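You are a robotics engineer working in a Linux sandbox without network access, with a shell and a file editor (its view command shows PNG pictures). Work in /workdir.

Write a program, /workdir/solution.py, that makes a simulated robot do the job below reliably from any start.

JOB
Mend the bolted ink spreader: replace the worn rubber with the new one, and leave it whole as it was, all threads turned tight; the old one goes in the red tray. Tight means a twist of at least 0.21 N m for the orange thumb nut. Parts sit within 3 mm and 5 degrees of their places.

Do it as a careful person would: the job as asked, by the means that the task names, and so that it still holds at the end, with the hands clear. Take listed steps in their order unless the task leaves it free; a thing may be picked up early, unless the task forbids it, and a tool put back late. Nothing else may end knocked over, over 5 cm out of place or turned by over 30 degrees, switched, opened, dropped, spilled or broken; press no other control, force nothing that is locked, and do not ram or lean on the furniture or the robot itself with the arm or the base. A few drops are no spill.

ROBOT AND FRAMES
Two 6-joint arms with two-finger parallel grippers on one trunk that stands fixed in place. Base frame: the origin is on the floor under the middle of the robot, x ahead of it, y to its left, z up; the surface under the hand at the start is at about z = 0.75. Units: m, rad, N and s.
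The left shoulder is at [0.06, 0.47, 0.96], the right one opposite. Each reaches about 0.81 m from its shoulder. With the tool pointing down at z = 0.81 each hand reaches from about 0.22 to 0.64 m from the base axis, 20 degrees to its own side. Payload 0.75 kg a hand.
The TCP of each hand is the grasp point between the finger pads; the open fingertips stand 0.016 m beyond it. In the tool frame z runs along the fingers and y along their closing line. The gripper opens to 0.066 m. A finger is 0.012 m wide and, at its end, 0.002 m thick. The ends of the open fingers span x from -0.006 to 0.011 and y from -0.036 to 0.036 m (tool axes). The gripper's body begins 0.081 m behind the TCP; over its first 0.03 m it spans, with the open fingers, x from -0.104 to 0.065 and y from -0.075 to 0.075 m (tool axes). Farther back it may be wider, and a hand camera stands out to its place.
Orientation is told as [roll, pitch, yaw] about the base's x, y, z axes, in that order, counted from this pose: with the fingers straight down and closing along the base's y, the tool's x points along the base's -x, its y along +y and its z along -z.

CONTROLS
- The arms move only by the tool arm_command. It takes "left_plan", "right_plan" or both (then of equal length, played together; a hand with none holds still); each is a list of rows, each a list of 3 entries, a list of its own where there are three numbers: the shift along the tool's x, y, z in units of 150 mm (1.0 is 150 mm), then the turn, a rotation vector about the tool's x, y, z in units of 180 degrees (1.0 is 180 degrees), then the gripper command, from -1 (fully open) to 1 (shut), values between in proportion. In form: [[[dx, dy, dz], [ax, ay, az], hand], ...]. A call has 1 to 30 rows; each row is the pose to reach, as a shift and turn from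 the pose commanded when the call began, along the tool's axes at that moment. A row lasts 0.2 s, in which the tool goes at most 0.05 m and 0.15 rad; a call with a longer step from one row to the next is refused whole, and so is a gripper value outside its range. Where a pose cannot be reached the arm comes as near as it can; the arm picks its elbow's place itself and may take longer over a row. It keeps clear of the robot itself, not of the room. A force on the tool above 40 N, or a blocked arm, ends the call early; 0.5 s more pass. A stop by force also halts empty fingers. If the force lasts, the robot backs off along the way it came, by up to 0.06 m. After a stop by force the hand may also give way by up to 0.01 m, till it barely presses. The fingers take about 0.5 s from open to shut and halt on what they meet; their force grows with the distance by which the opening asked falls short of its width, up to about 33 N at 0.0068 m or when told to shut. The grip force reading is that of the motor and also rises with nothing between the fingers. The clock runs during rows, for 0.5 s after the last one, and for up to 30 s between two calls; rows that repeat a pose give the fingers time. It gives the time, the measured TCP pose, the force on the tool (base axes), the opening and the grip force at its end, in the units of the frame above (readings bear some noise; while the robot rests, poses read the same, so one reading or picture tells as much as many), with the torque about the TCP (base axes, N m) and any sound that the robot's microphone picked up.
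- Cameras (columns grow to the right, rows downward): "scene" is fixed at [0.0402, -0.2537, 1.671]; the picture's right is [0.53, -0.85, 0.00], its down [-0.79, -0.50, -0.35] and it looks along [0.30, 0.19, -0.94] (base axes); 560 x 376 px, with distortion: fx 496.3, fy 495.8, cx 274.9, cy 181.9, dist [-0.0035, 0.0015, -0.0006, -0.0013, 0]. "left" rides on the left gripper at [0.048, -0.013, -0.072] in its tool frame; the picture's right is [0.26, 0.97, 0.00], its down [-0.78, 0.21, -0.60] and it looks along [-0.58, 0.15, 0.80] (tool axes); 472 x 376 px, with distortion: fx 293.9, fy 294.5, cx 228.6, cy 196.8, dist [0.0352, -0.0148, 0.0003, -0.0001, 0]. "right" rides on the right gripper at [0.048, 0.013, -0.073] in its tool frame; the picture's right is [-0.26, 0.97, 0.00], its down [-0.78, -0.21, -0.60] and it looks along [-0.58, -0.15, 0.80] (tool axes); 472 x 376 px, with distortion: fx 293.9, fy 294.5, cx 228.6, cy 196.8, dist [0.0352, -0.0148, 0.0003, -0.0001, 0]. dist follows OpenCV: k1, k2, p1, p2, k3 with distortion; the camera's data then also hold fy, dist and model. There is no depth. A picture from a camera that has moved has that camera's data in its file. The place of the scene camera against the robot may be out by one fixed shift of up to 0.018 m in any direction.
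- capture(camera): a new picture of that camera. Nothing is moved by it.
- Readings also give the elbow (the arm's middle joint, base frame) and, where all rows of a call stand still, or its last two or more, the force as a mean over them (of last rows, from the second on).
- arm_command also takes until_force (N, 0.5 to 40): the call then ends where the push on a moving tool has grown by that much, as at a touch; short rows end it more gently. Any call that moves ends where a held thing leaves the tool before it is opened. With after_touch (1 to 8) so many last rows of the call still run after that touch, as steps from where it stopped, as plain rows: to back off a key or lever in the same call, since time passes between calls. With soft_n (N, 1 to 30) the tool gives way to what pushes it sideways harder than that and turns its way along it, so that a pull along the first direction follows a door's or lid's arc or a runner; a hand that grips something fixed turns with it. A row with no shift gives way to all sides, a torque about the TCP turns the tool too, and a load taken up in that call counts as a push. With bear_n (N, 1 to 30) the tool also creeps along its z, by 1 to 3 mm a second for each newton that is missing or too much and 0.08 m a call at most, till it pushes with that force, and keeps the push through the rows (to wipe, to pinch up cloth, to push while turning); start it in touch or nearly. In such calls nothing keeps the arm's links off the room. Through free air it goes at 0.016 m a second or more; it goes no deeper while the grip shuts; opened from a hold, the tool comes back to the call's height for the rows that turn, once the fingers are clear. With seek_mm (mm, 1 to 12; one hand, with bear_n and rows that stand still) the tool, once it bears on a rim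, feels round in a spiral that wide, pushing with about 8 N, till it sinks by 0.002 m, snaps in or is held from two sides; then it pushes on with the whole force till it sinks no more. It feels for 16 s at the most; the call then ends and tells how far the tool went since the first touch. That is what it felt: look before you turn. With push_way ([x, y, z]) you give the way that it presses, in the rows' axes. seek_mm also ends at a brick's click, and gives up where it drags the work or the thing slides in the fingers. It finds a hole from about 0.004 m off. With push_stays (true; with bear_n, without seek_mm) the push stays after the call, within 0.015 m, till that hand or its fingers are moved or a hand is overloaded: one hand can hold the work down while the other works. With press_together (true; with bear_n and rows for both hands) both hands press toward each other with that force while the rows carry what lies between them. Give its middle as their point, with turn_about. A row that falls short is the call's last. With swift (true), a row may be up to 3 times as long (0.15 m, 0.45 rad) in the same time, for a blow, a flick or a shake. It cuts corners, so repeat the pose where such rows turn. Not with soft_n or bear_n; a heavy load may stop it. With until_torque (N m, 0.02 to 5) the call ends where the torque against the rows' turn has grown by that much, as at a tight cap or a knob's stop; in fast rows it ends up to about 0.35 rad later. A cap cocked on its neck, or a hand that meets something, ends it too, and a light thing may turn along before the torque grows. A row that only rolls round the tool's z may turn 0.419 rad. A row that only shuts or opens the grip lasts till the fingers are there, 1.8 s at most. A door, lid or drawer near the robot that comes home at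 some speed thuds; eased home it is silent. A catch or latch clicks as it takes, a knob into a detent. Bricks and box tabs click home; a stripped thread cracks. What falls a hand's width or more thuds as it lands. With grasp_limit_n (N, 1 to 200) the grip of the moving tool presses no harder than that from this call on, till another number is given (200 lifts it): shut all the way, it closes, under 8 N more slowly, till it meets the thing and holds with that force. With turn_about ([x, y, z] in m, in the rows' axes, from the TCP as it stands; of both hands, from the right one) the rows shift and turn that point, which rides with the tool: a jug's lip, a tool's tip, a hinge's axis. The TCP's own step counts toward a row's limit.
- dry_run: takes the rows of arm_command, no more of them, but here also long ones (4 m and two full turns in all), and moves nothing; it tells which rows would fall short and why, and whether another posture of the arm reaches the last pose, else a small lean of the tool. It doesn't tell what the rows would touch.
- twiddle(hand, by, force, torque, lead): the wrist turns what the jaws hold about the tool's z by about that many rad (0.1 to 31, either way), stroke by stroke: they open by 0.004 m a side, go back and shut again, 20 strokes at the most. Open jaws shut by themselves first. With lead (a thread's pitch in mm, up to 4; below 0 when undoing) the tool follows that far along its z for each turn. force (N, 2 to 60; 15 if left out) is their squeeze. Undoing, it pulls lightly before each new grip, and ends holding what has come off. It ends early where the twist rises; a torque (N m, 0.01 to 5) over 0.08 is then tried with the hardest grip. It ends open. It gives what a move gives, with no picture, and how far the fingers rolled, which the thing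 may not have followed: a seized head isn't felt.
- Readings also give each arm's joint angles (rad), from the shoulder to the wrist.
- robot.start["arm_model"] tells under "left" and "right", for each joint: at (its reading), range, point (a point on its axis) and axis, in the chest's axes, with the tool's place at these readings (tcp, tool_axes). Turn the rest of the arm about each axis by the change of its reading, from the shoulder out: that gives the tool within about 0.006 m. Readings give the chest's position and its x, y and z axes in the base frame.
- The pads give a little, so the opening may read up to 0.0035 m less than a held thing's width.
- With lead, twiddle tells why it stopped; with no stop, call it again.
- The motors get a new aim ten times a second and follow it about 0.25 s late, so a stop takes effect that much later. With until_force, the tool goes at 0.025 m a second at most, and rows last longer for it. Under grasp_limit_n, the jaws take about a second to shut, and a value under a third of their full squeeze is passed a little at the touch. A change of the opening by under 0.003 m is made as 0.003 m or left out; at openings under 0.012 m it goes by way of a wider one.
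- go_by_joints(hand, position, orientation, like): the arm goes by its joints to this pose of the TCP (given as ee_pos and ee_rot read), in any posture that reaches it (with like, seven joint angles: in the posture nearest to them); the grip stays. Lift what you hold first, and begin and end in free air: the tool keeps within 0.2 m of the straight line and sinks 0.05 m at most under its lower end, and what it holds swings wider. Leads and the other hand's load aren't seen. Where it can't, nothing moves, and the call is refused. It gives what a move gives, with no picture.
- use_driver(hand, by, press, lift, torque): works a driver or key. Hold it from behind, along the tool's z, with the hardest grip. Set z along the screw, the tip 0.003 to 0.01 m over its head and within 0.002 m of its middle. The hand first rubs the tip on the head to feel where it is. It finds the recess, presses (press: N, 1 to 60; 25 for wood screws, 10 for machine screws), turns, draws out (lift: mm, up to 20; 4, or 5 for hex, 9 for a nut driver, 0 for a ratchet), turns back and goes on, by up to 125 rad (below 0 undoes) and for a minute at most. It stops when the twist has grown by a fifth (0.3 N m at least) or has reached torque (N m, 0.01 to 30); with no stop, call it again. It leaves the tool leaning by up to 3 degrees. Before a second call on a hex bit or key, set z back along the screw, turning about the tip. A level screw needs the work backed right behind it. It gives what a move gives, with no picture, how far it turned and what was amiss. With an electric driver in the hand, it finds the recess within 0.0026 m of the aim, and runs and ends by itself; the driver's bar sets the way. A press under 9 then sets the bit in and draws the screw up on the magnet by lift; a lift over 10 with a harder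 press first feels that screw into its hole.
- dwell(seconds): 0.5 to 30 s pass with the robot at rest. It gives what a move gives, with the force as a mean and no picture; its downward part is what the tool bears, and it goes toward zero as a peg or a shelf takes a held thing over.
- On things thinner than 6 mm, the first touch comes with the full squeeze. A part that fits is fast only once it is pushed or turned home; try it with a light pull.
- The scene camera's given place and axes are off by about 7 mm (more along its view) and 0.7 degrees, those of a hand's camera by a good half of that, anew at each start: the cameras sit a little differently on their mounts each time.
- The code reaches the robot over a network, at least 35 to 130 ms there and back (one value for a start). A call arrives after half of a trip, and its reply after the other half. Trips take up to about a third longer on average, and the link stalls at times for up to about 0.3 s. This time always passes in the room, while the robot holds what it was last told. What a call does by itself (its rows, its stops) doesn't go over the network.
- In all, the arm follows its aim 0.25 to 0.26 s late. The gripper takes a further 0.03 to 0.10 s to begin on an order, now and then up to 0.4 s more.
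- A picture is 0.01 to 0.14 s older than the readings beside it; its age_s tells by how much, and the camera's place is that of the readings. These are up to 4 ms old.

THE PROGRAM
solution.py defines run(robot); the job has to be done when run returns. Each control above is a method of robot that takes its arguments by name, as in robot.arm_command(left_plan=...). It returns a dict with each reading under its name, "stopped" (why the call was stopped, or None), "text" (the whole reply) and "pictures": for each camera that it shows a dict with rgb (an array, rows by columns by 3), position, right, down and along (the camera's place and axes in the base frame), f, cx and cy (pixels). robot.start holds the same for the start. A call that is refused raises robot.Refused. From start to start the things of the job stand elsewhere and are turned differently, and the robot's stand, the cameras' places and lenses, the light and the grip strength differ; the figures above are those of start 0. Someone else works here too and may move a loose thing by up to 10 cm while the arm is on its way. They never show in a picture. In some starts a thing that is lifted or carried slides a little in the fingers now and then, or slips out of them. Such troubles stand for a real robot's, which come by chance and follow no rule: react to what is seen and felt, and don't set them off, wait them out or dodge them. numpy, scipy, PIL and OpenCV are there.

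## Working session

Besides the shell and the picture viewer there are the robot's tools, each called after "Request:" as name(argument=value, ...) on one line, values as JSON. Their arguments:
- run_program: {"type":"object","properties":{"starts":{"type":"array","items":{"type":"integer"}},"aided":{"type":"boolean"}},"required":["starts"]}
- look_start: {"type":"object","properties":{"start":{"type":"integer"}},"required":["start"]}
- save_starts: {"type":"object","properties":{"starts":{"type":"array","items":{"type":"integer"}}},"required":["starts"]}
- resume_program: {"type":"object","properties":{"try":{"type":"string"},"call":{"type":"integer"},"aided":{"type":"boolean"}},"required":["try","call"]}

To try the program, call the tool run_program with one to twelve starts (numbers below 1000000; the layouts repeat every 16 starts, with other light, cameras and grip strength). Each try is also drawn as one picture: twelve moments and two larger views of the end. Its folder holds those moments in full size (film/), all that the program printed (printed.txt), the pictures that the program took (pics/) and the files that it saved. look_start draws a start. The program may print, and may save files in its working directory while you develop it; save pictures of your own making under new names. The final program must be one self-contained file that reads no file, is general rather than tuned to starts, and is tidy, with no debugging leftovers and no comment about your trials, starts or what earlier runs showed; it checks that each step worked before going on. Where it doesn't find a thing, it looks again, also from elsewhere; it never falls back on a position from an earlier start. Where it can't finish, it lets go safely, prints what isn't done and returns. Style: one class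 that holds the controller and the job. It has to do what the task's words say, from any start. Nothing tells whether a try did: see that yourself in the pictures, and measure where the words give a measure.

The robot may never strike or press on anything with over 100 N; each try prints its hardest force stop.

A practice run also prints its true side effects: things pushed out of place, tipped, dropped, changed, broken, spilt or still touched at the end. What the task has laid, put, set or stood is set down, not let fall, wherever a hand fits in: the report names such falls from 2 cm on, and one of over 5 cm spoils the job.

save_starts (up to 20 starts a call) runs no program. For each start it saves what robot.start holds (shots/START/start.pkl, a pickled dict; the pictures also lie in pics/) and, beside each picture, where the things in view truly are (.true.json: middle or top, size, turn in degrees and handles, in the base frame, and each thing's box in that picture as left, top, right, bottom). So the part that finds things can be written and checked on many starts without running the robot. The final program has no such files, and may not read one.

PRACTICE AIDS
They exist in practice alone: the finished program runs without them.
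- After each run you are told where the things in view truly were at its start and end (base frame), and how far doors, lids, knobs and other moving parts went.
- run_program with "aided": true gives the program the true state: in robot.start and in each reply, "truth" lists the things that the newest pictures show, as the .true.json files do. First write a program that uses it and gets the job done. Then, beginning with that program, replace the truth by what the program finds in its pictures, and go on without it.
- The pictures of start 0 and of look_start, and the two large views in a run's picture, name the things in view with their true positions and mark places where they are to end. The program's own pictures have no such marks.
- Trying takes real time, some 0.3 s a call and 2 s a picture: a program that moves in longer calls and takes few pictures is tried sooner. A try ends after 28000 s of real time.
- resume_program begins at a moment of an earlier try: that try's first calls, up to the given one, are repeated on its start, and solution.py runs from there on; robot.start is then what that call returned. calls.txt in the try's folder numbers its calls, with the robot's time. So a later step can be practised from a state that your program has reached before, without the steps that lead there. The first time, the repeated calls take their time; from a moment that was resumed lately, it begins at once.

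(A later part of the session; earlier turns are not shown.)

```bash
cd /workdir; ls runs/044_start179/pics | head -40 | tr '\n' ' '; ls runs/044_start179/pics | wc -l; grep -n "capture" runs/044_start179/calls.txt | head -40 | tr '\n' ';'; cat dev/c2_look.py
```

```text
000_left.json 000_left.png 000_right.json 000_right.png 000_scene.json 000_scene.png 004_right.json 004_right.png 007_right.json 007_right.png 009_right.json 009_right.png 013_left.json 013_left.png 016_left.json 016_left.png 020_left.json 020_left.png 024_left.json 024_left.png 089_left.json 089_left.png 092_left.json 092_left.png 099_left.json 099_left.png 102_left.json 102_left.png 104_left.json 104_left.png 110_left.json 110_left.png 120_left.json 120_left.png 122_left.json 122_left.png 129_left.json 129_left.png 131_left.json 131_left.png 442
3:3 14.3 s capture;5:5 19.1 s capture;7:7 24.0 s capture;10:10 32.9 s capture;12:12 38.4 s capture;15:15 49.4 s capture;18:18 53.1 s capture;68:68 154.0 s capture;71:71 158.9 s capture;77:77 168.5 s capture;79:79 171.3 s capture;81:81 174.4 s capture;86:86 181.3 s capture;95:95 193.5 s capture;97:97 195.8 s capture;103:103 205.4 s capture;105:105 208.0 s capture;109:109 222.1 s capture;111:111 225.8 s capture;119:119 239.6 s capture;131:131 256.4 s capture;133:133 260.3 s capture;139:139 270.3 s capture;141:141 272.7 s capture;144:144 279.7 s capture;146:146 283.9 s capture;148:148 287.4 s capture;155:155 297.2 s capture;158:158 301.8 s capture;160:160 305.8 s capture;165:165 312.7 s capture;167:167 320.9 s capture;169:169 328.4 s capture;172:172 337.5 s capture;175:175 348.8 s capture;177:177 355.2 s capture;179:179 361.1 s capture;181:181 366.5 s capture;184:184 379.0 s capture;188:188 394.5 s capture;
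    # ------------------------------------------------------------ looking

    def view_of(self, arm, picture):
        """A hand camera's picture, with the camera's true place and the fingers masked out."""
        view = make_view(picture)
        if arm.fingers is None or arm.fingers.match < 0.85 and not arm.held:
            given, shape = inverse(view.camera) @ self.read_pose(arm), finger_shape(self.width(arm))
            guesses = search(view, shape, [shift(z=depth * MM) @ given for depth in (-6, 0, 6)], 40, 5)
            fit = max((refine(view, shape, guess, given, firm(4 * MM, 0.005)) for guess in guesses),
                      key=lambda found: found.match)
            if arm.fingers is None or fit.match > arm.fingers.match:
                arm.fingers, arm.mount = fit, inverse(fit.place)
        view.joints, view.camera, arm.view = self.joints(arm), self.tool(arm) @ arm.mount, view
        for body in finger_bodies(self.width(arm)):
            cover(view, carry(inverse(arm.mount), body))
        return view

    def look(self, arm):
        """Take a picture; what the hand holds is measured in it and then masked out."""
        view = self.view_of(arm, self.call("capture", camera=arm.side)["pictures"][arm.side])
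        if arm.held:
            shape = arm.held.shape
            if arm.held is self.worn or arm.held is self.new:
                shape = squeezed(shape, self.width(arm) + 0.6 * MM)
            view.held = fit_near(view, shape, self.tool(arm) @ arm.hold, arm.held.sway)
            if view.held:
                arm.hold = arm.mount @ view.held.place
            cover(view, carry(inverse(arm.mount) @ arm.hold, arm.held.corners))
        return view

    def sight(self, thing, view, doubt, around=None):
        """Find a thing in a view: where it was, or else anywhere round a spot."""
        fits, most = [], thing.most_doubt
        if thing is self.tray:
            view = silhouettes(view, RED)
        if thing.frame is not None:
            fits.append(fit_near(view, thing.shape, thing.frame, np.minimum(doubt, most))
                        or doubt[0] > CLOSE[0] and fit_near(view, thing.shape, thing.frame, CLOSE))
        if around is not None and not any(fit and fit.match > 0.85 for fit in fits):
            heights = (0.0,) if thing is self.spreader or thing is self.tray else (0.008, 0.035)
            fits += [fit_wide(view, thing.shape, shift(*around, height), np.minimum(LOOSE, most)) for height in heights]
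        fit = best_of(fit for fit in fits if fit and self.may_lie_at(thing, fit.frame))
        if fit:
            thing.frame, thing.sure = levelled(fit.frame) if thing is self.tray else fit.frame, True
        return fit

    def may_lie_at(self, thing, frame):
        """Whether a place is on the bench, and not among the leaflet's drawings behind the jig."""
        x, y, z = frame[:3, 3]
        drawn = thing is not self.spreader and x > 0.11 and abs(y + 0.03) < 0.2
        return -0.04 < z < 0.07 and x > BENCH_FRONT + thing.shape.radius / 2 and not drawn

    def best_view(self, arm, marks, choices, used):
        """Of (cost, pose) choices, a reachable one that shows the marks and differs from those used."""
        here = self.tool(arm)

        def cost(choice):
            price, target = choice
            seen = in_open_view(arm.view, project(arm.view, carry(inverse(target @ arm.mount), marks))).mean()
            alike = sum(np.exp(-length(gap(other, target) / ([0.08] * 3 + [0.9] * 3)) ** 2) for other in used)
            return (price - 6 * seen + 4 * alike + 100 * leaflet_overlap(target)
                    + 0.1 * length(gap(here, target)[3:]))

        return next((target for _, target in sorted(choices, key=cost)
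                     if leaflet_overlap(target) < 0.01 and over_bench(arm, target) and within_reach(arm, target)), None)

    def viewpoint(self, arm, marks, height, used):
        """A pose for the empty hand to look at these marks from."""
        choices = [(8 * (abs(back - 0.02) + rise),
                    shift(*marks.mean(0)) @ hand_pose(0, 0, height + rise, yaw) @ shift(x=back))
                   for yaw in np.arange(24) * np.pi / 12 for back in (0.0, 0.03, 0.07, 0.12, 0.16, 0.2)
                   for rise in (0.0, 0.03, 0.06)]
        return self.best_view(arm, marks, choices, used)

    def look_round(self, thing, spot, used):
        """Look for a thing round a spot, with the nearer hand that can; returns the share of it that is seen."""
        marks = np.r_[spot, 0.015] + patch((-80, 0, 80), (-80, 0, 80), 0) * MM
        for arm in sorted(self.arms.values(), key=lambda arm: shoulder_span(arm, marks[4])):
            target = self.viewpoint(arm, marks, 0.13, used)
            if target is not None:
                used.append(target)
                self.travel(arm, target)
                fit = self.sight(thing, self.look(arm), LOOSE, spot)
                return fit.share if fit else 0.0
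        return 0.0

    def seek(self, thing):
        """Look for a thing where it was, then round about, then all over the bench; a glimpse gets a second look."""
        spots = BENCH_SPOTS + [(-0.1, y) for y in (0.0, 0.15, -0.15, 0.3, -0.3)]
        if thing.frame is not None:
            steps = [(0, 0), (0, 0), (0, 0.11), (0, -0.11), (-0.09, 0), (0.09, 0)]
            spots = [thing.frame[:2, 3] + step for step in steps] + spots
        used = []
        for spot in spots:
            share = self.look_round(thing, spot, used)
            if 0 < share < thing.well_seen:
                share = self.look_round(thing, thing.frame[:2, 3], used)
            thing.sure = share >= thing.well_seen
            if thing.sure:
                break
        return thing.sure

    def locate(self, thing):
        if not (thing.sure or self.seek(thing)):
            raise Trouble(f"the {thing.name} is nowhere to be seen")

    def survey(self):
        """Rough places of the spreader, the tray and the new rubber, from the first pictures."""
        pictures = self.robot.start["pictures"]
        views = [self.view_of(arm, pictures[side]) for side, arm in self.arms.items()] + [make_view(pictures["scene"])]
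        views[2].camera = inverse(BENCH) @ views[2].camera
        reds = [silhouettes(view, RED) for view in views]
        for thing, height, sources in ((self.spreader, 0.0, views), (self.tray, 0.0, reds), (self.new, 0.012, views)):
            fits = (fit_wide(view, thing.shape, shift(x + 0.05, y, height), LOOSE)
                    for x, y in BENCH_SPOTS[:3] for view in sources)
            good = (fit.frame for fit in fits if fit and fit.match > 0.82 and fit.share > thing.well_seen)
            thing.frame = next(good, None)
        self.spreader.sure = self.spreader.frame is not None

    def take_bearings(self, arm):
        """Look at the spreader from several sides and fit the arm's model to what is seen."""
        used, sightings = [], []
        for _ in range(7):
            target = self.viewpoint(arm, carry(self.spreader.frame, self.spreader.shape.marks), 0.085, used)
            if target is None:
                break
            used.append(target)
            self.travel(arm, target)
            fit = self.sight(self.spreader, self.look(arm), LOOSE, self.spreader.frame[:2, 3])
            if fit and fit.match > 0.75:
                sightings.append(fit)
                before = arm.base
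                misfit = calibrate(arm, sightings)
                self.spreader.frame, used = np.eye(4), [arm.base @ inverse(before) @ target for target in used]
                if len(sightings) >= 3 and misfit < 6:
                    return
                if misfit >= 6:
                    sightings.pop(0)
        self.spreader.sure = False
        raise Trouble(f"the {arm.side} hand gets no good view of the spreader")

    def find_bearings(self):
        """Make the spreader the origin for both arms; the one nearer to it does most of the work."""
        self.locate(self.spreader)
        origin = inverse(levelled(self.spreader.frame))
        for thing in (self.spreader, self.tray, self.new):
            if thing.frame is not None:
                thing.frame = origin @ (levelled(thing.frame) if thing is self.tray else thing.frame)
        for arm in self.arms.values():
            arm.base = origin @ arm.base
        self.main, helper = sorted(self.arms.values(), key=lambda arm: shoulder_span(arm, np.zeros(3)))
        self.take_bearings(helper)
        self.take_bearings(self.main)
        self.set_out()
```

View /workdir/runs/044_start179/film.png

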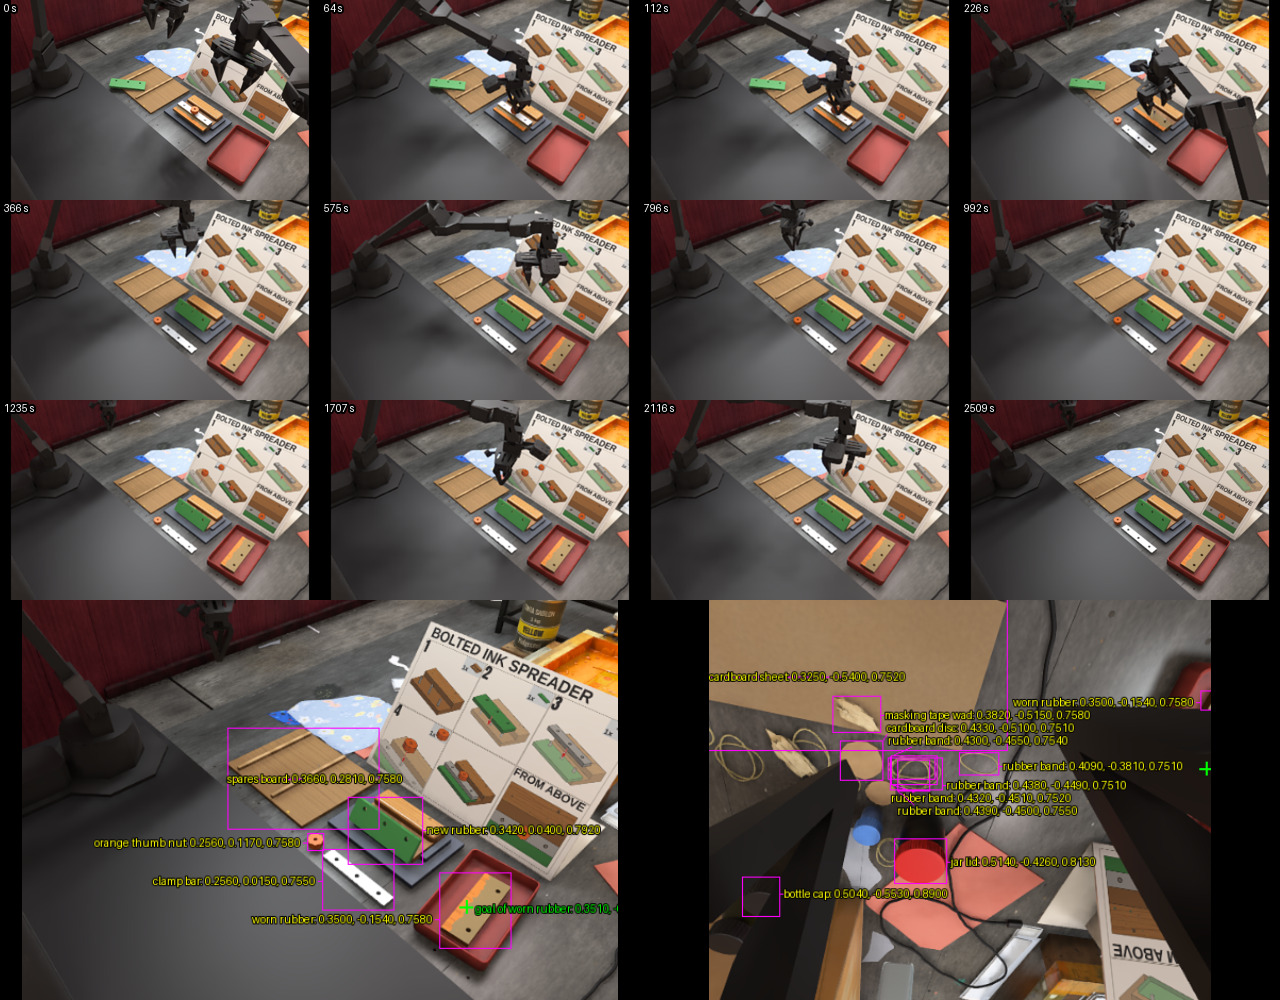

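```bash
cd /workdir; ls runs/044_start179/pics/*.png | sed 's/.*\///' | sed -n '26,44p' | tr '\n' ' '; sed -n '155,168p' runs/044_start179/calls.txt; cat dev/sh.py; cat dev/p3_shapes.py dev/p5_things.py
```

```text
170_right.png 172_right.png 175_left.png 178_left.png 180_left.png 187_left.png 191_left.png 193_left.png 198_left.png 201_left.png 203_left.png 206_right.png 210_left.png 212_left.png 214_left.png 217_left.png 220_left.png 225_right.png 228_left.png 155 297.2 s capture
156 298.8 s arm_command
157 301.7 s arm_command
158 301.8 s capture
159 305.6 s arm_command
160 305.8 s capture
161 308.0 s arm_command
162 309.2 s arm_command
163 310.7 s arm_command
164 312.6 s arm_command
165 312.7 s capture
166 320.8 s arm_command
167 320.9 s capture
168 328.2 s arm_command
import sys,glob
from PIL import Image, ImageDraw
run=sys.argv[1]; ims=[]
for n in sys.argv[2:]:
    p=glob.glob(f'/workdir/runs/{run}/pics/{int(n):03d}_*.png')[0]
    im=Image.open(p).convert('RGB').resize((378,301)); ImageDraw.Draw(im).text((4,4),p.split("/")[-1],fill=(255,255,0)); ims.append(im)
W,H=ims[0].size; c=min(4,len(ims))
sh=Image.new('RGB',(W*c,H*((len(ims)+c-1)//c)))
for i,im in enumerate(ims): sh.paste(im,((i%c)*W,(i//c)*H))
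sh.save('/workdir/v/a.png')

# ---------------------------------------------------------------- shapes (sizes in mm)

def line(start, end, step=3.0, weight=1.0):
    """Edge points along a straight edge: place, direction, weight."""
    start, end = np.array(start, float), np.array(end, float)
    count = max(2, int(round(length(end - start) / step)))
    places = start + ((np.arange(count) + 0.5) / count)[:, None] * (end - start)
    return np.c_[places * MM, np.tile(unit(end - start), (count, 1)), np.full(count, weight)]


def ring(x, y, z, radius, count=14, weight=1.0, lobe=0.0):
    """Edge points round a circle, which may bear eight lobes."""
    angle = np.arange(count)[:, None] * 2 * np.pi / count + [0, 1e-3]
    reach = radius + lobe * np.cos(8 * angle)
    places = np.stack([x + reach * np.cos(angle), y + reach * np.sin(angle), np.full(angle.shape, z)], -1)
    return np.c_[places[:, 0] * MM, unit(places[:, 1] - places[:, 0]), np.full(count, weight)]


def rim(x0, x1, y0, y1, z, step=3.0, weight=1.0):
    return np.vstack([line((x0, y, z), (x1, y, z), 0.67 * step, weight) for y in (y0, y1)]
                     + [line((x, y0, z), (x, y1, z), step, weight) for x in (x0, x1)])


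def flanks(post, eye):
    """The two lines that bound an upright post (x, y, radius, bottom, top) as the eye sees it."""
    x, y, radius, bottom, top = post
    dx, dy = radius * unit(eye[:2] / MM - (x, y))
    return np.vstack([line((x - side * dy, y + side * dx, bottom), (x - side * dy, y + side * dx, top), 1.5)
                      for side in (1, -1)])


def skirt(edges, eye):
    """The silhouette of a box with this rim: where the eye sees a wall from outside, it is that wall's foot."""
    outward = np.sign(edges[:, :2]) * (edges[:, 3:5] == 0)
    outside = ((eye[:2] - edges[:, :2]) * outward).sum(1) > 0
    edges[outside, 2] = 2 * MM
    return edges


def patch(xs, ys, z):
    """A grid of points on a level face."""
    return np.array([(x, y, z) for x in xs for y in ys], float)


def shape_of(edges, boxes=(), posts=(), spots=(), marks=(), tint=None, top=0, headings=2 * np.pi, plain=False):
    """A thing's looks: edges, boxes that hide them, posts, spots of one tint, and marks to keep in view.

    It is searched for over a span of headings. A plain thing is known by the silhouette of its tint alone.
    """
    edges = np.vstack(edges)
    return SimpleNamespace(edges=edges, boxes=np.array(boxes, float).reshape(-1, 6) * MM, posts=posts,
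                           spots=np.array(spots, float).reshape(-1, 3) * MM, marks=np.array(marks, float) * MM,
                           tint=tint or (0, 180, 0, 1), top=top * MM, headings=headings, plain=plain,
                           radius=np.linalg.norm(edges[:, :2], axis=1).max())


def finger_shape(width):
    """The edges of both fingertips in the tool's frame."""
    edges = []
    for side in (1, -1):
        y = width / 2 / MM
        edges += [line((8.85, side * y, 16), (-1, side * y, 16), 1.2),
                  line((-1, side * y, 16), (-17.3, side * (y + 4.5), -29), 3.0),
                  line((8.85, side * (y + 2), 16), (13.6, side * (y + 12.3), -8), 1.9)]
    return shape_of(edges)


def finger_bodies(width):
    """Points on the outside of each finger, in the tool's frame."""
    y = width / 2 / MM
    return [np.array([(x, side * (y + out), 16 - up) for up in (0, 10, 24, 45, 70)
                      for x in (-1 - 0.37 * up, 8.85 + 0.22 * up) for out in (0.08 * up, 2 + 0.45 * up)]) * MM
            for side in (1, -1)]


GREEN, OCHRE, ORANGE, RED = (125, 45, 0.18, 1), (36, 26, 0.18, 1), (20, 16, 0.3, 1), (3, 13, 0.28, 1)
STEEL = (0, 180, 0, 0.35)
PINS = (-48, 48)
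STUD_TOP = 54.5 * MM
NUT_HOME, NUT_FREE = 44 * MM, 49.3 * MM  # the nut's underside when screwed down, and when it only stands on the stud


def slab_shape(width, height, holes_at, tint, headings):
    """The bar or a rubber: 140 mm along y, with three holes at each x of `holes_at`."""
    half = width / 2
    return shape_of([rim(-half, half, -70, 70, height)]
                    + [ring(x, y, height, 3.75, weight=2) for x in holes_at for y in (0,) + PINS],
                    [(-half, half, -70, 70, 0, height)],
                    spots=patch(np.linspace(4 - half, half - 4, 4), (-62, -36, -24, -12, 12, 24, 36, 62), height),
                    marks=patch((-half, 0, half), (-70, -35, 0, 35, 70), height),
                    tint=tint, top=height, headings=headings)


def squeezed(rubber, width):
    """A rubber's shape as a grip narrows it."""
    return SimpleNamespace(**{**vars(rubber), "edges": rubber.edges * np.r_[width / 0.046, np.ones(6)]})


def nut_shape():
    return shape_of([ring(0, 0, z, 13.45, 48, lobe=0.6) for z in (4, 16)] + [ring(0, 0, 16, 3.3, weight=2)],
                    [(-x, x, -y, y, 0, 15.9) for x, y in ((12.2, 4), (4, 12.2), (9.4, 9.4))],
                    spots=patch((-8, -5, 5, 8), (-7, -2, 2, 7), 16), marks=patch((-20, 0, 20), (-20, 0, 20), 16),
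                    tint=ORANGE, top=16, headings=np.pi / 4)


def tray_shape():
    return shape_of([line((-81, y, 28), (81, y, 28), 4) for y in (-60, 60)]
                    + [line((x, -46, 28), (x, 46, 28), 4) for x in (-95, 95)],
                    spots=np.vstack([patch(np.linspace(-80, 80, 13), (-54, 54), 28),
                                     patch((-89, 89), np.linspace(-42, 42, 7), 28)]),
                    marks=np.vstack([patch((-80, -40, 0, 40, 80), (-60, 60), 28), patch((-95, 95), (-45, 0, 45), 28)]),
                    tint=RED, top=28, headings=np.pi, plain=True)


def spreader_shape(layers):
    """The handle with this many of rubber, bar and nut on it; the origin is on the table under the stud."""
    top = (25, 34, 44, 44)[layers]
    edges = [line((-14 if layers == 0 else 12, y, 25), (35, y, 25), 2) for y in (-70, 70)]
    edges += [ring(0, y, 46.3, 1.6, 10) for y in PINS]
    edges += [ring(0, 0, 54.4, 1.9, 10) if layers < 3 else ring(0, 0, 60, 3.3, weight=2)]
    edges += [rim(-34, 12, -70, 70, 34) if layers == 1 else line((-34, -70, 34), (-34, 70, 34)) if layers
              else line((-13.8, -70, 25), (-13.8, 70, 25))]
    if layers > 1:
        edges += [rim(-12, 12, -70, 70, 44)] + [ring(0, y, 44, 3.8) for y in PINS]
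        edges += [line((-34, y, 34), (-12, y, 34), 2) for y in (-70, 70)]
    boxes = [(37, 75, -69, 69, 25, 40), (-34, 12, -70, 70, 25, 34), (-12, 12, -70, 70, 34, 44),
             (-14, 14, -14, 14, 44, 59.9)]
    posts = [(0, y, 2.95, top + 1, 43) for y in PINS if layers < 2] + [(0, 0, 2.95, top + 1, 52)] * (layers < 3)
    marks = [patch((-4, 4), (-4, 4), 54), patch((-4, 4), (-4, 4), top), patch((-4, 4), PINS, 46),
             patch((-4, 4), PINS, top), patch((-12, 12, 30), (-70, 70), top)]
    spots = [patch((46, 56, 66), np.linspace(-60, 60, 8), 41), patch((25,), np.linspace(-60, 60, 8), 25)]
    return shape_of(edges, boxes[:layers + 1], posts, np.vstack(spots), np.vstack(marks), OCHRE, top, np.pi)


JIG_SOLIDS = ([(-50, 90, -100, 100, 0, 12), (-22, 84, -78, 78, 0, 24), (36, 76, -70, 70, 0, 41), (-8, 8, -8, 8, 0, 58)]
              + [(-8, 8, y - 8, y + 8, 0, 50) for y in PINS])
OFF_BENCH = [(-400, -156, -700, 700, -50, 90)]  # beyond the bench's front edge, where the robot's body may be
TRAY_SOLIDS = [(-95, 95, y, y + 10, 0, 29) for y in (-62, 52)] + [(x, x + 10, -60, 60, 0, 29) for x in (-97, 87)]


def make_thing(name, shape, size=(0, 0, 0), tips=1.5, opening=66, sway=(3, 8, 8, 250, 60, 50), solids=None):
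    """A thing of the job: its size, the fingertips' height and opening at it, and how far it may sway in them."""
    half = np.array(size) / 2
    solids = np.array(solids or [(-half[0], half[0], -half[1], half[1], 0, size[2])]) * MM
    return SimpleNamespace(name=name, shape=shape, frame=None, sure=False, width=size[0] * MM, tips=tips * MM,
                           opening=opening * MM, sway=np.array(sway) * MM, solids=solids, failed=[], rest=None,
                           most_doubt=np.inf, well_seen=0.48,
                           corners=np.vstack([patch(half[0] * np.array([-1, 1]), half[1] * np.array([-1, 1]), z)
                                              for z in (0, size[2])]) * MM)


def finger_sweep(part):
    """Points in the room that the fingers pass through as they close on a part, in the tool's frame."""
    return np.array([(x, side * y, 16 - up) for side in (1, -1) for up in (0, 8, 16, 24, 32)
                     for x in np.linspace(-1 - 0.37 * up, 8.85 + 0.22 * up, 4)
                     for y in np.linspace(part.width / 2 / MM, part.opening / 2 / MM + 3.5 + 0.45 * up, 4)]) * MM


def intrusion(points, thing):
    """How deep the deepest of the points lies in a thing; depth under its top counts threefold."""
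    local = carry(inverse(thing.frame), points)[:, None]
    depths = np.minimum(local - thing.solids[:, 0::2], thing.solids[:, 1::2] - local) * [1, 1, 3]
    return max(0.0, depths.min(2).max())


def make_goal(base, places, leeway, limit=np.inf):
    """Places on a base where a part may end, the leeway (mm and mrad) and the dearest grip allowed."""
    return SimpleNamespace(base=base, places=places, leeway=np.array(leeway) * MM, limit=limit)


def turns_of(place, count):
    """The places in which a part of this symmetry lies alike."""
    return [place @ spin(z=2 * np.pi * i / count) for i in range(count)]
```

```bash
cd /workdir; cat dev/p2_vis.py; cat dev/e22.py
```

```text
# ---------------------------------------------------------------- pictures

def shading(rgb):
    """A picture's smoothed colours, their gradients and the level of brightness."""
    smooth = cv2.GaussianBlur(rgb, (0, 0), 0.8)
    return dict(smooth=smooth,
                slope_u=cv2.Sobel(smooth, cv2.CV_32F, 1, 0, scale=0.125),
                slope_v=cv2.Sobel(smooth, cv2.CV_32F, 0, 1, scale=0.125),
                level=cv2.GaussianBlur(rgb.mean(2), (0, 0), 2.0) + 0.25 * float(rgb.mean()))


def make_view(picture):
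    """A picture with its lens and its given place."""
    rgb = np.asarray(picture["rgb"], np.float32)[..., :3]
    axes = np.array([picture["right"], picture["down"], picture["along"]], float).T
    return SimpleNamespace(
        **shading(rgb),
        focal=np.array([picture["f"], picture.get("fy", picture["f"])], float),
        middle=np.array([picture["cx"], picture["cy"]], float),
        dist=np.array(picture.get("dist", np.zeros(5)), float),
        size=np.array(rgb.shape[1::-1]),
        camera=pose(Rotation.from_matrix(axes).as_matrix(), picture["position"]),
        covered=np.zeros(rgb.shape[:2], np.uint8), joints=None)


def project(view, points):
    """Pixels of points that are given in the camera's frame."""
    flat = points[..., :2] / np.maximum(points[..., 2:], 3 * MM)
    x, y = flat[..., 0], flat[..., 1]
    k1, k2, p1, p2, k3 = view.dist[:5]
    rr = np.minimum(x * x + y * y, 1.5)
    radial = 1 + rr * (k1 + rr * (k2 + rr * k3))
    bent = np.stack([x * radial + 2 * p1 * x * y + p2 * (rr + 2 * x * x),
                     y * radial + 2 * p2 * x * y + p1 * (rr + 2 * y * y)], -1)
    return bent * view.focal + view.middle


def in_open_view(view, pixels, border=3):
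    """Which pixels lie in the picture and are not covered by the hand or what it holds."""
    inside = ((pixels >= border) & (pixels <= view.size - 1 - border)).all(-1)
    index = np.clip(np.rint(pixels).astype(int), 0, view.size - 1)
    return inside & (view.covered[index[..., 1], index[..., 0]] == 0)


def cover(view, points, margin=3):
    """Mark a convex body, given by points in the camera's frame, as blocking the view."""
    pixels = np.rint(np.clip(project(view, points), -3e4, 3e4)).astype(np.int32)
    hull = cv2.convexHull(pixels)
    cv2.fillConvexPoly(view.covered, hull, 1)
    cv2.polylines(view.covered, [hull], True, 1, 2 * margin)


def sample(image, pixels):
    pixels = np.asarray(pixels, np.float32)
    return cv2.remap(image, pixels[..., 0], pixels[..., 1], cv2.INTER_CUBIC, borderMode=cv2.BORDER_REPLICATE)


def blocked(points, eye, boxes):
    """Which points are hidden from the eye by one of the boxes (x0, x1, y0, y1, z0, z1)."""
    way = eye - points
    way[np.abs(way) < 1e-9] = 1e-9
    hidden = np.zeros(len(points), bool)
    for box in boxes:
        first = (box[0::2] + 0.2 * MM - points) / way
        second = (box[1::2] - 0.2 * MM - points) / way
        enter, leave = np.minimum(first, second).max(1), np.maximum(first, second).min(1)
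        hidden |= (enter < leave) & (leave > 0) & (enter < 1)
    return hidden


def outline(view, shape, place):
    """A shape's unhidden edge points at a place in the camera's frame: points, pixels, normals."""
    eye = inverse(place)[:3, 3]
    edges = np.vstack([shape.edges] + [flanks(post, eye) for post in shape.posts])
    edges = skirt(edges, eye) if shape.plain else edges[~blocked(edges[:, :3], eye, shape.boxes)]
    pixels = project(view, carry(place, edges[:, :3]))
    along = unit(project(view, carry(place, edges[:, :3] + 0.1 * MM * edges[:, 3:6])) - pixels)
    return edges, pixels, np.c_[-along[:, 1], along[:, 0]]


def edge_peaks(view, pixels, normals, reach):
    """Offsets along each normal, and how clear an edge lies at each of them (0 to 1)."""
    offsets = np.arange(-reach - 1, reach + 1.01, 0.5)
    along = np.c_[normals[:, 1], -normals[:, 0]]
    spots = pixels[:, None] + offsets[None, :, None] * normals[:, None]
    slope_u, slope_v = (sum(sample(image, spots + side * along[:, None]) for side in (-1.2, 0, 1.2)) / 3
                        for image in (view.slope_u, view.slope_v))
    across = np.linalg.norm(slope_u * normals[:, 0, None, None] + slope_v * normals[:, 1, None, None], axis=2)
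    skew = np.linalg.norm(slope_u * along[:, 0, None, None] + slope_v * along[:, 1, None, None], axis=2)
    before, here, after = across[:, :-2], across[:, 1:-1], across[:, 2:]
    clear = (across - 1.5 * skew)[:, 1:-1] / sample(view.level, spots[:, 1:-1])
    clear = np.clip((clear - 0.012) / 0.05, 0, 1) ** 0.5 * ((here > before) & (here >= after))
    fine = 0.25 * (after - before) / np.maximum(2 * here - before - after, 1e-6)
    return offsets[1:-1] + np.clip(fine, -0.25, 0.25), clear


def refine(view, shape, place, expected, firmness, reaches=(6, 4, 3, 2, 1.5)):
    """Lay a shape's edges on the picture's; `firmness` weighs the pull toward the expected place.

    The fit's `match` is the part of the edges in open view that was found, its `share` the part of them all.
    """
    for reach in reaches:
        edges, pixels, normals = outline(view, shape, place)
        seen, total = in_open_view(view, pixels), edges[:, 6].sum()
        if seen.sum() < 12:
            return SimpleNamespace(place=place, match=0.0, count=0.0, share=0.0, firmness=firmness)
        edges, pixels, normals = edges[seen], pixels[seen], normals[seen]
        offsets, clear = edge_peaks(view, pixels, normals, reach)
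        effect = np.stack([((project(view, carry(nudged(place, 1e-5 * axis), edges[:, :3])) - pixels)
                            * normals).sum(1) / 1e-5 for axis in np.eye(6)], 1)
        away, step, rows = gap(expected, place), np.zeros(6), np.arange(len(edges))
        for spread in np.array([0.7, 0.5, 0.35, 0.3]) * reach:
            miss = offsets - (effect @ step)[:, None]
            liking = clear * np.exp(-0.5 * (miss / spread) ** 2)
            best = liking.argmax(1)
            weight = liking[rows, best] * edges[:, 6]
            known = effect.T @ (effect * weight[:, None]) / (0.6 + 0.15 * reach) ** 2
            pull = effect.T @ (weight * offsets[rows, best]) / (0.6 + 0.15 * reach) ** 2
            step = np.linalg.solve(known + firmness, pull - firmness @ away)
        place = nudged(place, step)
    hits = (clear * np.exp(-0.5 * (miss / 0.8) ** 2)).max(1) * edges[:, 6]
    return SimpleNamespace(place=place, match=hits.sum() / edges[:, 6].sum(), count=hits.sum(),
                           share=hits.sum() / total, firmness=known + firmness)


def edge_maps(view):
    """Half-size maps of how clear an edge is, for each of twelve directions of its normal."""
    maps = []
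    for angle in np.arange(12) * np.pi / 12:
        c, s = np.float32(np.cos(angle)), np.float32(np.sin(angle))
        across = np.linalg.norm(view.slope_u * c + view.slope_v * s, axis=2)
        skew = np.linalg.norm(view.slope_v * c - view.slope_u * s, axis=2)
        clear = np.clip(((across - 1.5 * skew) / view.level - 0.012) / 0.06, 0, 1)
        maps.append(cv2.GaussianBlur(cv2.dilate(clear, np.ones((3, 3))), (0, 0), 1.2) - 0.25)
    return maps


def tinted(rgb, tint):
    """Which pixels have a tint: hue and its leeway in degrees, least and most saturation.

    Where bright light clips the red, a warm hue may show more than twice as far toward yellow.
    """
    hsv = cv2.cvtColor(np.clip(rgb, 0, 255) / np.float32(255), cv2.COLOR_RGB2HSV)
    hue, leeway, least, most = tint
    off = (hsv[..., 0] - hue + 180) % 360 - 180
    yellowing = np.where(rgb[..., 0] > 245, 1.2 * hue, 0)
    return (off >= -leeway) & (off <= leeway + yellowing) & (hsv[..., 1] >= least) & (hsv[..., 1] <= most)


def silhouettes(view, tint):
    """A view in which nothing is left but the silhouettes of what has a tint."""
    colour = cv2.cvtColor(np.float32([[[tint[0] % 360, 0.8, 200]]]), cv2.COLOR_HSV2RGB)
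    rgb = np.where(tinted(view.smooth, tint)[..., None], colour, np.float32(90))
    return SimpleNamespace(**{**vars(view), **shading(rgb)})


def search(view, shape, guesses, span, keep):
    """Slide each guessed place over the picture by up to `span` pixels; the best few that differ."""
    half = int(span) // 2 + 1
    maps = np.array(edge_maps(view) + [tinted(view.smooth, shape.tint) - np.float32(0.5)]) * (view.covered == 0)
    maps = np.pad(maps[:, ::2, ::2], ((0, 0), (2 * half, 2 * half), (2 * half, 2 * half)))
    found = []
    for place in guesses:
        edges, pixels, normals = outline(view, shape, place)
        layers = np.rint(np.arctan2(normals[:, 1], normals[:, 0]) * 12 / np.pi).astype(int) % 12
        layers = np.r_[layers, np.full(len(shape.spots), 12)]
        weights = np.r_[edges[:, 6], np.full(len(shape.spots), 2.0)].astype(np.float32)
        corners = np.rint(np.vstack([pixels, project(view, carry(place, shape.spots))]) / 2).astype(int) + half
        near = ((corners >= 0) & (corners < np.array(maps.shape[:0:-1]) - 2 * half)).all(1)
        score = np.zeros((2 * half + 1, 2 * half + 1), np.float32)
        for weight, layer, (column, row) in zip(weights[near], layers[near], corners[near]):
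            score += weight * maps[layer, row:row + 2 * half + 1, column:column + 2 * half + 1]
        depth = np.median(carry(place, edges[:, :3])[:, 2])
        for _ in range(2):
            row, column = np.unravel_index(score.argmax(), score.shape)
            slide = 2 * (np.array([column, row]) - half) / view.focal * depth
            found.append((score[row, column], shift(*slide) @ place))
            score[max(row - 3, 0):row + 4, max(column - 3, 0):column + 4] = -1e9
    chosen = []
    for _, place in sorted(found, key=lambda item: -item[0]):
        if all(length(gap(place, other) / ([4 * MM] * 3 + [0.1] * 3)) > 1 for other in chosen):
            chosen.append(place)
        if len(chosen) == keep:
            break
    return chosen


def firm(place, angle):
    """Firmness of a belief that holds to about this distance and angle."""
    return np.diag(1.0 / np.r_[np.broadcast_to(place, 3), np.broadcast_to(angle, 3)] ** 2)


def square_on(view, frame, reach, cell):
    """The picture redrawn square-on to a frame's xy plane, around its origin."""
    count = int(reach / cell)
    x, y = np.meshgrid(np.arange(-count, count + 1), np.arange(count, -count - 1, -1))
    points = carry(inverse(view.camera) @ frame, np.stack([x, y, 0 * x], -1) * cell)
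    pixels = project(view, points)
    eye = carry(inverse(frame), view.camera[:3, 3]) / cell
    flat = make_view(dict(rgb=sample(view.smooth, pixels), position=view.camera[:3, 3], f=max(eye[2], 1.0),
                          right=frame[:3, 0], down=-frame[:3, 1], along=-frame[:3, 2],
                          cx=count + eye[0], cy=count - eye[1]))
    flat.covered = (~in_open_view(view, pixels) | (points[..., 2] < 0.02)).astype(np.uint8)
    return flat


def likely_places(view, shape, frame, doubt, keep):
    """A square-on view, and the likeliest places in it of a shape within `doubt` of a frame."""
    def range_of(limit, step):
        return np.arange(-round(limit / step), round(limit / step) + 1) * step

    radius = shape.radius
    cell = np.clip(radius / 75, 0.6 * MM, 1.5 * MM)
    flat = square_on(view, frame @ shift(z=shape.top), max(doubt[:2]) + radius + 0.01, cell)
    place, distance = inverse(flat.camera) @ frame, length(view.camera[:3, 3] - frame[:3, 3])
    guesses = [place @ shift(z=rise) @ spin(z=yaw) @ spin(x=pitch)
               for rise in range_of(doubt[2], 4 * cell * distance / radius)
               for yaw in range_of(min(doubt[5], shape.headings / 2), min(6 * cell / radius, 0.13))
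               for pitch in range_of(doubt[3], 15 * cell / radius)]
    return flat, search(flat, shape, guesses, max(doubt[:2]) / cell, keep)


def best_of(fits):
    return max((fit for fit in fits if fit), key=lambda fit: fit.count * fit.match, default=None)


def fit_near(view, shape, frame, doubt):
    """The shape's pose within `doubt` (shifts and turns along its axes) of a frame; None if it is not there."""
    doubt = np.r_[doubt[:5], max(doubt[5], 5 * MM / shape.radius)]
    least_match, least_share = (0.55, 0.15) if doubt[1] < 0.01 else (0.68, 0.3)
    least_match, least_tint = (0.8, 0.9) if shape.plain else (least_match, 0.5)
    flat, places = likely_places(view, shape, frame, doubt, 5)
    firmness, fits = firm(doubt[:3] / 2, doubt[3:] / 2), []
    for place in places:
        place = refine(flat, shape, place, inverse(flat.camera) @ frame, firmness, (6, 4, 3)).place
        fit = refine(view, shape, inverse(view.camera) @ flat.camera @ place, inverse(view.camera) @ frame, firmness)
        spots = project(view, carry(fit.place, shape.spots))
        spots = spots[in_open_view(view, spots)]
        fit.frame, fit.joints = view.camera @ fit.place, view.joints
        fit.tint = tinted(sample(view.smooth, spots[None]), shape.tint).mean() if len(spots) else 0.0
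        pinned = fit.firmness.diagonal()[:2].min() > (3.2 * MM) ** -2
        if (fit.match > least_match and fit.tint > least_tint and fit.share > least_share and pinned
                and np.all(np.abs(gap(frame, fit.frame)) < 2 * doubt)):
            fits.append(fit)
    return best_of(fits)


def fit_wide(view, shape, frame, doubt):
    """As fit_near, for a shape anywhere within 17 cm of a level frame and turned any way."""
    flat, places = likely_places(view, shape, frame, np.array([0.17, 0.17, 0, 0, 0, np.pi]), 6)
    return best_of(fit_near(view, shape, flat.camera @ place, doubt) for place in places)
# practice only: let parts fall out of the fingers in mid-carry, to exercise the recovery
CHANCE = 0.7
def experiment(x):
    rng = np.random.default_rng(int(abs(x.robot.start['left_ee_pos'][0] * 1e4) + abs(x.robot.start['right_ee_pos'][1] * 1e7)) + 1)
    done, plain, state = set(), x.command, dict(key=None, wait=0)
    def command(arm, steps, **o):
        far = max(length(s[:3]) for s in steps)
        if arm.held and not o and far > 0.025 and len(steps) > 4:
            key = (arm.held.name, getattr(x, 'k', 0))
            if key != state['key']:
                state.update(key=key, wait=int(rng.integers(0, 3)) if rng.random() < CHANCE else 99)
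            if key not in done and state['wait'] <= 0:
                done.add(key)
                k = int(rng.integers(1, len(steps) - 2)); wide = float(np.clip(1 - 2 * (x.width(arm) + 0.008) / 0.066, -1, 1))
                seq = list(steps[:k + 2]) + [steps[min(k + 2, len(steps) - 1)]] * 4
                rows = [[(s[:3] / 0.15).tolist(), (s[3:] / np.pi).tolist(), arm.grip if i < k else wide] for i, s in enumerate(seq)]
                x.call('arm_command', **{arm.side + '_plan': rows})
                plain(arm, [np.zeros(6)] * 4)
                x.call('capture', camera='scene')
                T = [t for t in x.readings.get('truth') or [] if t['name'].endswith(arm.held.name)]
                info = T and ((np.array(T[0]['centre']) - x.S0) * 1000, T[0]['tilt'])
                x.say('DROP', key, 'tool', x.tool(arm)[:3, 3] * 1000, 'w %.1f' % (x.width(arm) * 1000), 'lies', info)
                raise Trouble('dropped %s %s' % (key[0], info))
            state['wait'] -= 1
        return plain(arm, steps, **o)
    x.command = command
    mark = x.mark
    def marked(name):
        keep = {k: x.__dict__.pop(k) for k in ('command', 'mark')}
        mark(name); x.__dict__.update(keep)
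    x.mark = marked
    x.mend()
```

```bash
cd /workdir; python3 dev/sh.py 044_start179 191 193 198 201 203 210 212 214; cat runs/044_start179/pics/198_left.json | head -c 900
```

```text
{"position": [0.3322, 0.1177, 0.9643], "right": [0.9755, 0.2201, 0.0045], "down": [0.1704, -0.768, 0.6173], "along": [0.1392, -0.6015, -0.7867], "f": 293.9, "cx": 228.6, "cy": 196.8, "fy": 294.5, "dist": [0.0352, -0.0148, 0.0003, -0.0001, 0], "model": "radial", "age_s": 0.018}
```

View /workdir/v/a.png

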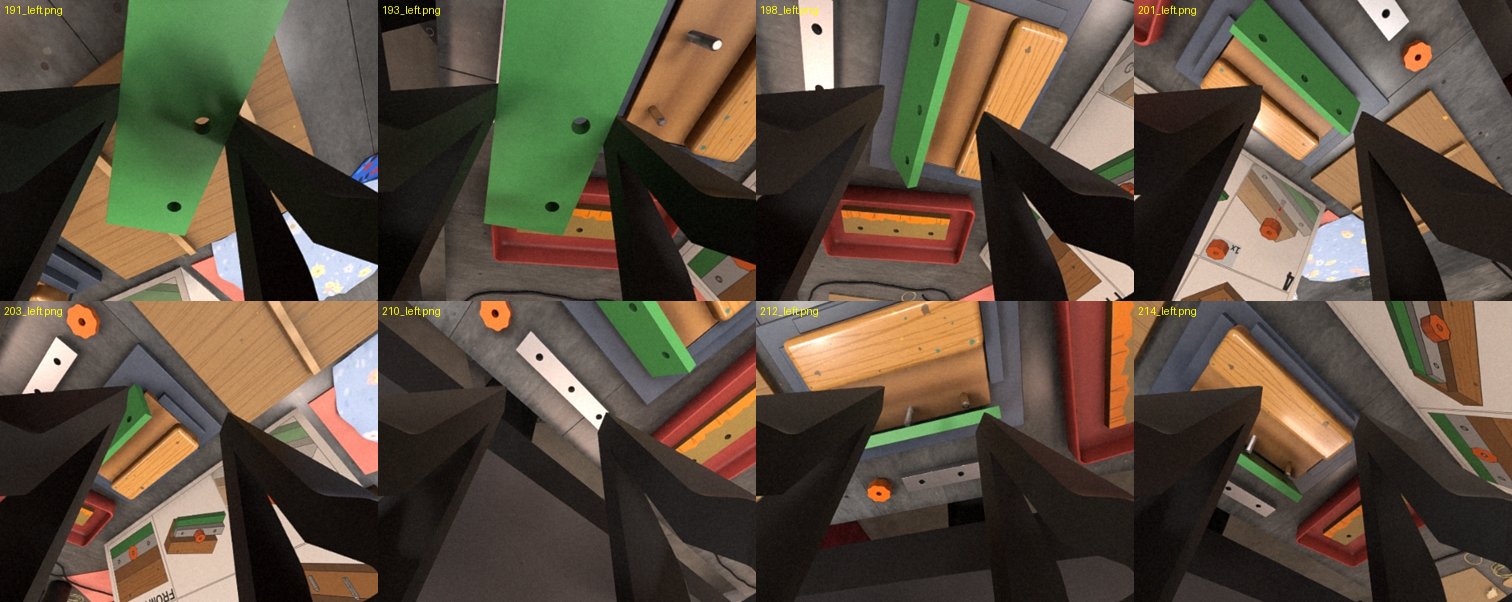

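```bash
cd /workdir/dev; mkdir -p ../bak/ctx11b_dev; cp *.py ../bak/ctx11b_dev/; cat p1_geo.py | sed -n '1,110p'; grep -n "def within_reach" -A14 p4_kin.py; grep -n "def leaflet_overlap" -A14 p4_kin.py; grep -n "def hand_pose" -A5 p*.py
```

```text
"""Mend the bolted ink spreader: nut off, bar off, worn rubber to the red tray, new rubber on, bar on, nut tight.

Things are found by laying their edges on the cameras' pictures. Each arm's model is first fitted to views of the
spreader, every part is measured in the hand that holds it, and every step is checked and begun anew after a mishap.
"""
from types import SimpleNamespace

import cv2
import numpy as np
from scipy.optimize import least_squares
from scipy.spatial.transform import Rotation

MM = 0.001


# ---------------------------------------------------------------- geometry

def turn(vector):
    """Rotation matrix of a rotation vector."""
    return cv2.Rodrigues(np.array(vector, float))[0]


def turn_vector(matrix):
    """Rotation vector of a rotation matrix."""
    return Rotation.from_matrix(matrix).as_rotvec()


def pose(axes, place=(0, 0, 0)):
    result = np.eye(4)
    result[:3, :3] = axes
    result[:3, 3] = place
    return result


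def shift(x=0.0, y=0.0, z=0.0):
    return pose(np.eye(3), (x, y, z))


def spin(x=0.0, y=0.0, z=0.0):
    return pose(turn((x, y, z)))


def inverse(frame):
    return pose(frame[:3, :3].T, -frame[:3, :3].T @ frame[:3, 3])


def carry(frame, points):
    return np.asarray(points, float) @ frame[:3, :3].T + frame[:3, 3]


def gap(start, end):
    """Shift and turn from one pose to another, along the axes of the first."""
    step = inverse(start) @ end
    return np.r_[step[:3, 3], turn_vector(step[:3, :3])]


def nudged(frame, step):
    return frame @ pose(turn(step[3:]), step[:3])


def unit(vectors):
    vectors = np.asarray(vectors, float)
    return vectors / np.maximum(np.linalg.norm(vectors, axis=-1, keepdims=True), 1e-12)


def length(vector):
    return float(np.linalg.norm(vector))


def heading(frame):
    """Direction of a frame's x axis, seen from above."""
    return float(np.arctan2(frame[1, 0], frame[0, 0]))

85:def within_reach(arm, target):
86-    """Whether a pose of the tool is reached with some room to spare in every joint."""
87-    if shoulder_span(arm, carry(target, (0, 0, -0.2))) > 0.61:
88-        return False
89-    joints = solve_joints(arm, target, np.array([0.6, 0.4, 1.6, 0.0, 1.2, 0.0]))
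90-    if joints is None:
91-        return False
92-    joints[5] = wrapped(joints[5])
93-    spare = np.minimum(joints - arm.limits[:, 0], arm.limits[:, 1] - joints)
94-    return bool(np.all(spare > [0.1, 0.06, 0.45, 0.1, 0.1, 0.15]))
95-
96-
97-def over_bench(arm, target):
98-    """Whether a pose is over the middle of the bench, and not cramped against the robot."""
99-    x, y, _ = carry(inverse(arm.base), target[:3, 3])
103:def leaflet_overlap(target):
104-    """How far the hand would reach into the room kept for the leaflet that leans behind the jig."""
105-    body = [(-104, 0, -81), (65, 0, -81), (0, 75, -81), (0, -75, -81), (-70, 55, -81), (-70, -55, -81),
106-            (50, 55, -81), (50, -55, -81), (0, 40, 16), (0, -40, 16)]
107-    x, y, z = carry(target, np.array(body) * MM).T
108-    return max(0.0, np.minimum(x - 0.095 - 0.36 * z, 0.24 - np.abs(y + 0.03)).max())
109-
110-
111-def calibrate(arm, sightings):
112-    """Fit joint offsets, camera mount and base to sightings of the spreader; returns the worst misfit."""
113-    first = true_forward(arm, sightings[0].joints)[0] @ arm.mount @ sightings[0].place
114-    play = np.linalg.inv(firm(0.3 * MM, 0.002))
115-    roots = [np.linalg.cholesky(np.linalg.inv(np.linalg.inv(fit.firmness) + play)).T for fit in sightings]
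116-    finger_root = np.linalg.cholesky(arm.fingers.firmness).T
117-    table = arm.base[2, 3] + TABLE
p4_kin.py:71:def hand_pose(x, y, z, yaw):
p4_kin.py-72-    """The tool pointing straight down."""
p4_kin.py-73-    return shift(x, y, z) @ spin(z=yaw) @ DOWNWARD
p4_kin.py-74-
p4_kin.py-75-
p4_kin.py-76-def levelled(frame, height=0.0):
```

```bash
cd /workdir; cmp solution.py bak/final_044.py && echo same; wc solution.py; ls dev bak | head -100; ls runs | tail -30
```

```text
same
 1491  9247 74692 solution.py
bak:
ctx10a_dev
ctx11a_dev
ctx11b_dev
ctx5
ctx7a
ctx8a_dev
ctx8b_dev
ctx9a_dev
final_023.py
final_033.py
final_044.py

dev:
ba.py
base.py
build.py
c1_arm.py
c2_look.py
c3_hand.py
c4_job.py
core.py
d0_log.py
dv.py
e1.py
e10.py
e11.py
e12.py
e13.py
e14.py
e2.py
e20.py
e21.py
e22.py
e23.py
e24.py
e25.py
e26.py
e27.py
e28.py
e29.py
e3.py
e4.py
e5.py
e6.py
e7.py
e8.py
e9.py
ed.py
fit0.py
fits3.pkl
kin.py
mounts3.pkl
moves.pkl
p1_geo.py
p2_vis.py
p3_shapes.py
p4_kin.py
p5_things.py
play.py
plot.py
sh.py
steps.pkl
t1.py
t10.py
t11.py
t12.py
t13.py
t14.py
t15.py
t16.py
t17.py
t18.py
t19.py
t2.py
t20.py
t21.py
t22.py
t23.py
t24.py
t25.py
t26.py
t27.py
t28.py
t29.py
t3.py
t30.py
t31.py
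t32.py
t33.py
t34.py
t35.py
t36.py
t37.py
t38.py
t39.py
t4.py
t40.py
t41.py
t42.py
042_start164
042_start167
042_start170
042_start171
042_start172
042_start173
042_start174
042_start175
043_start135
043_start151
043_start155
043_start161
043_start163
043_start164
043_start167
043_start170
043_start171
043_start172
044_start176
044_start177
044_start178
044_start179
044_start180
044_start181
044_start182
044_start183
044_start184
044_start185
044_start186
044_start187
```

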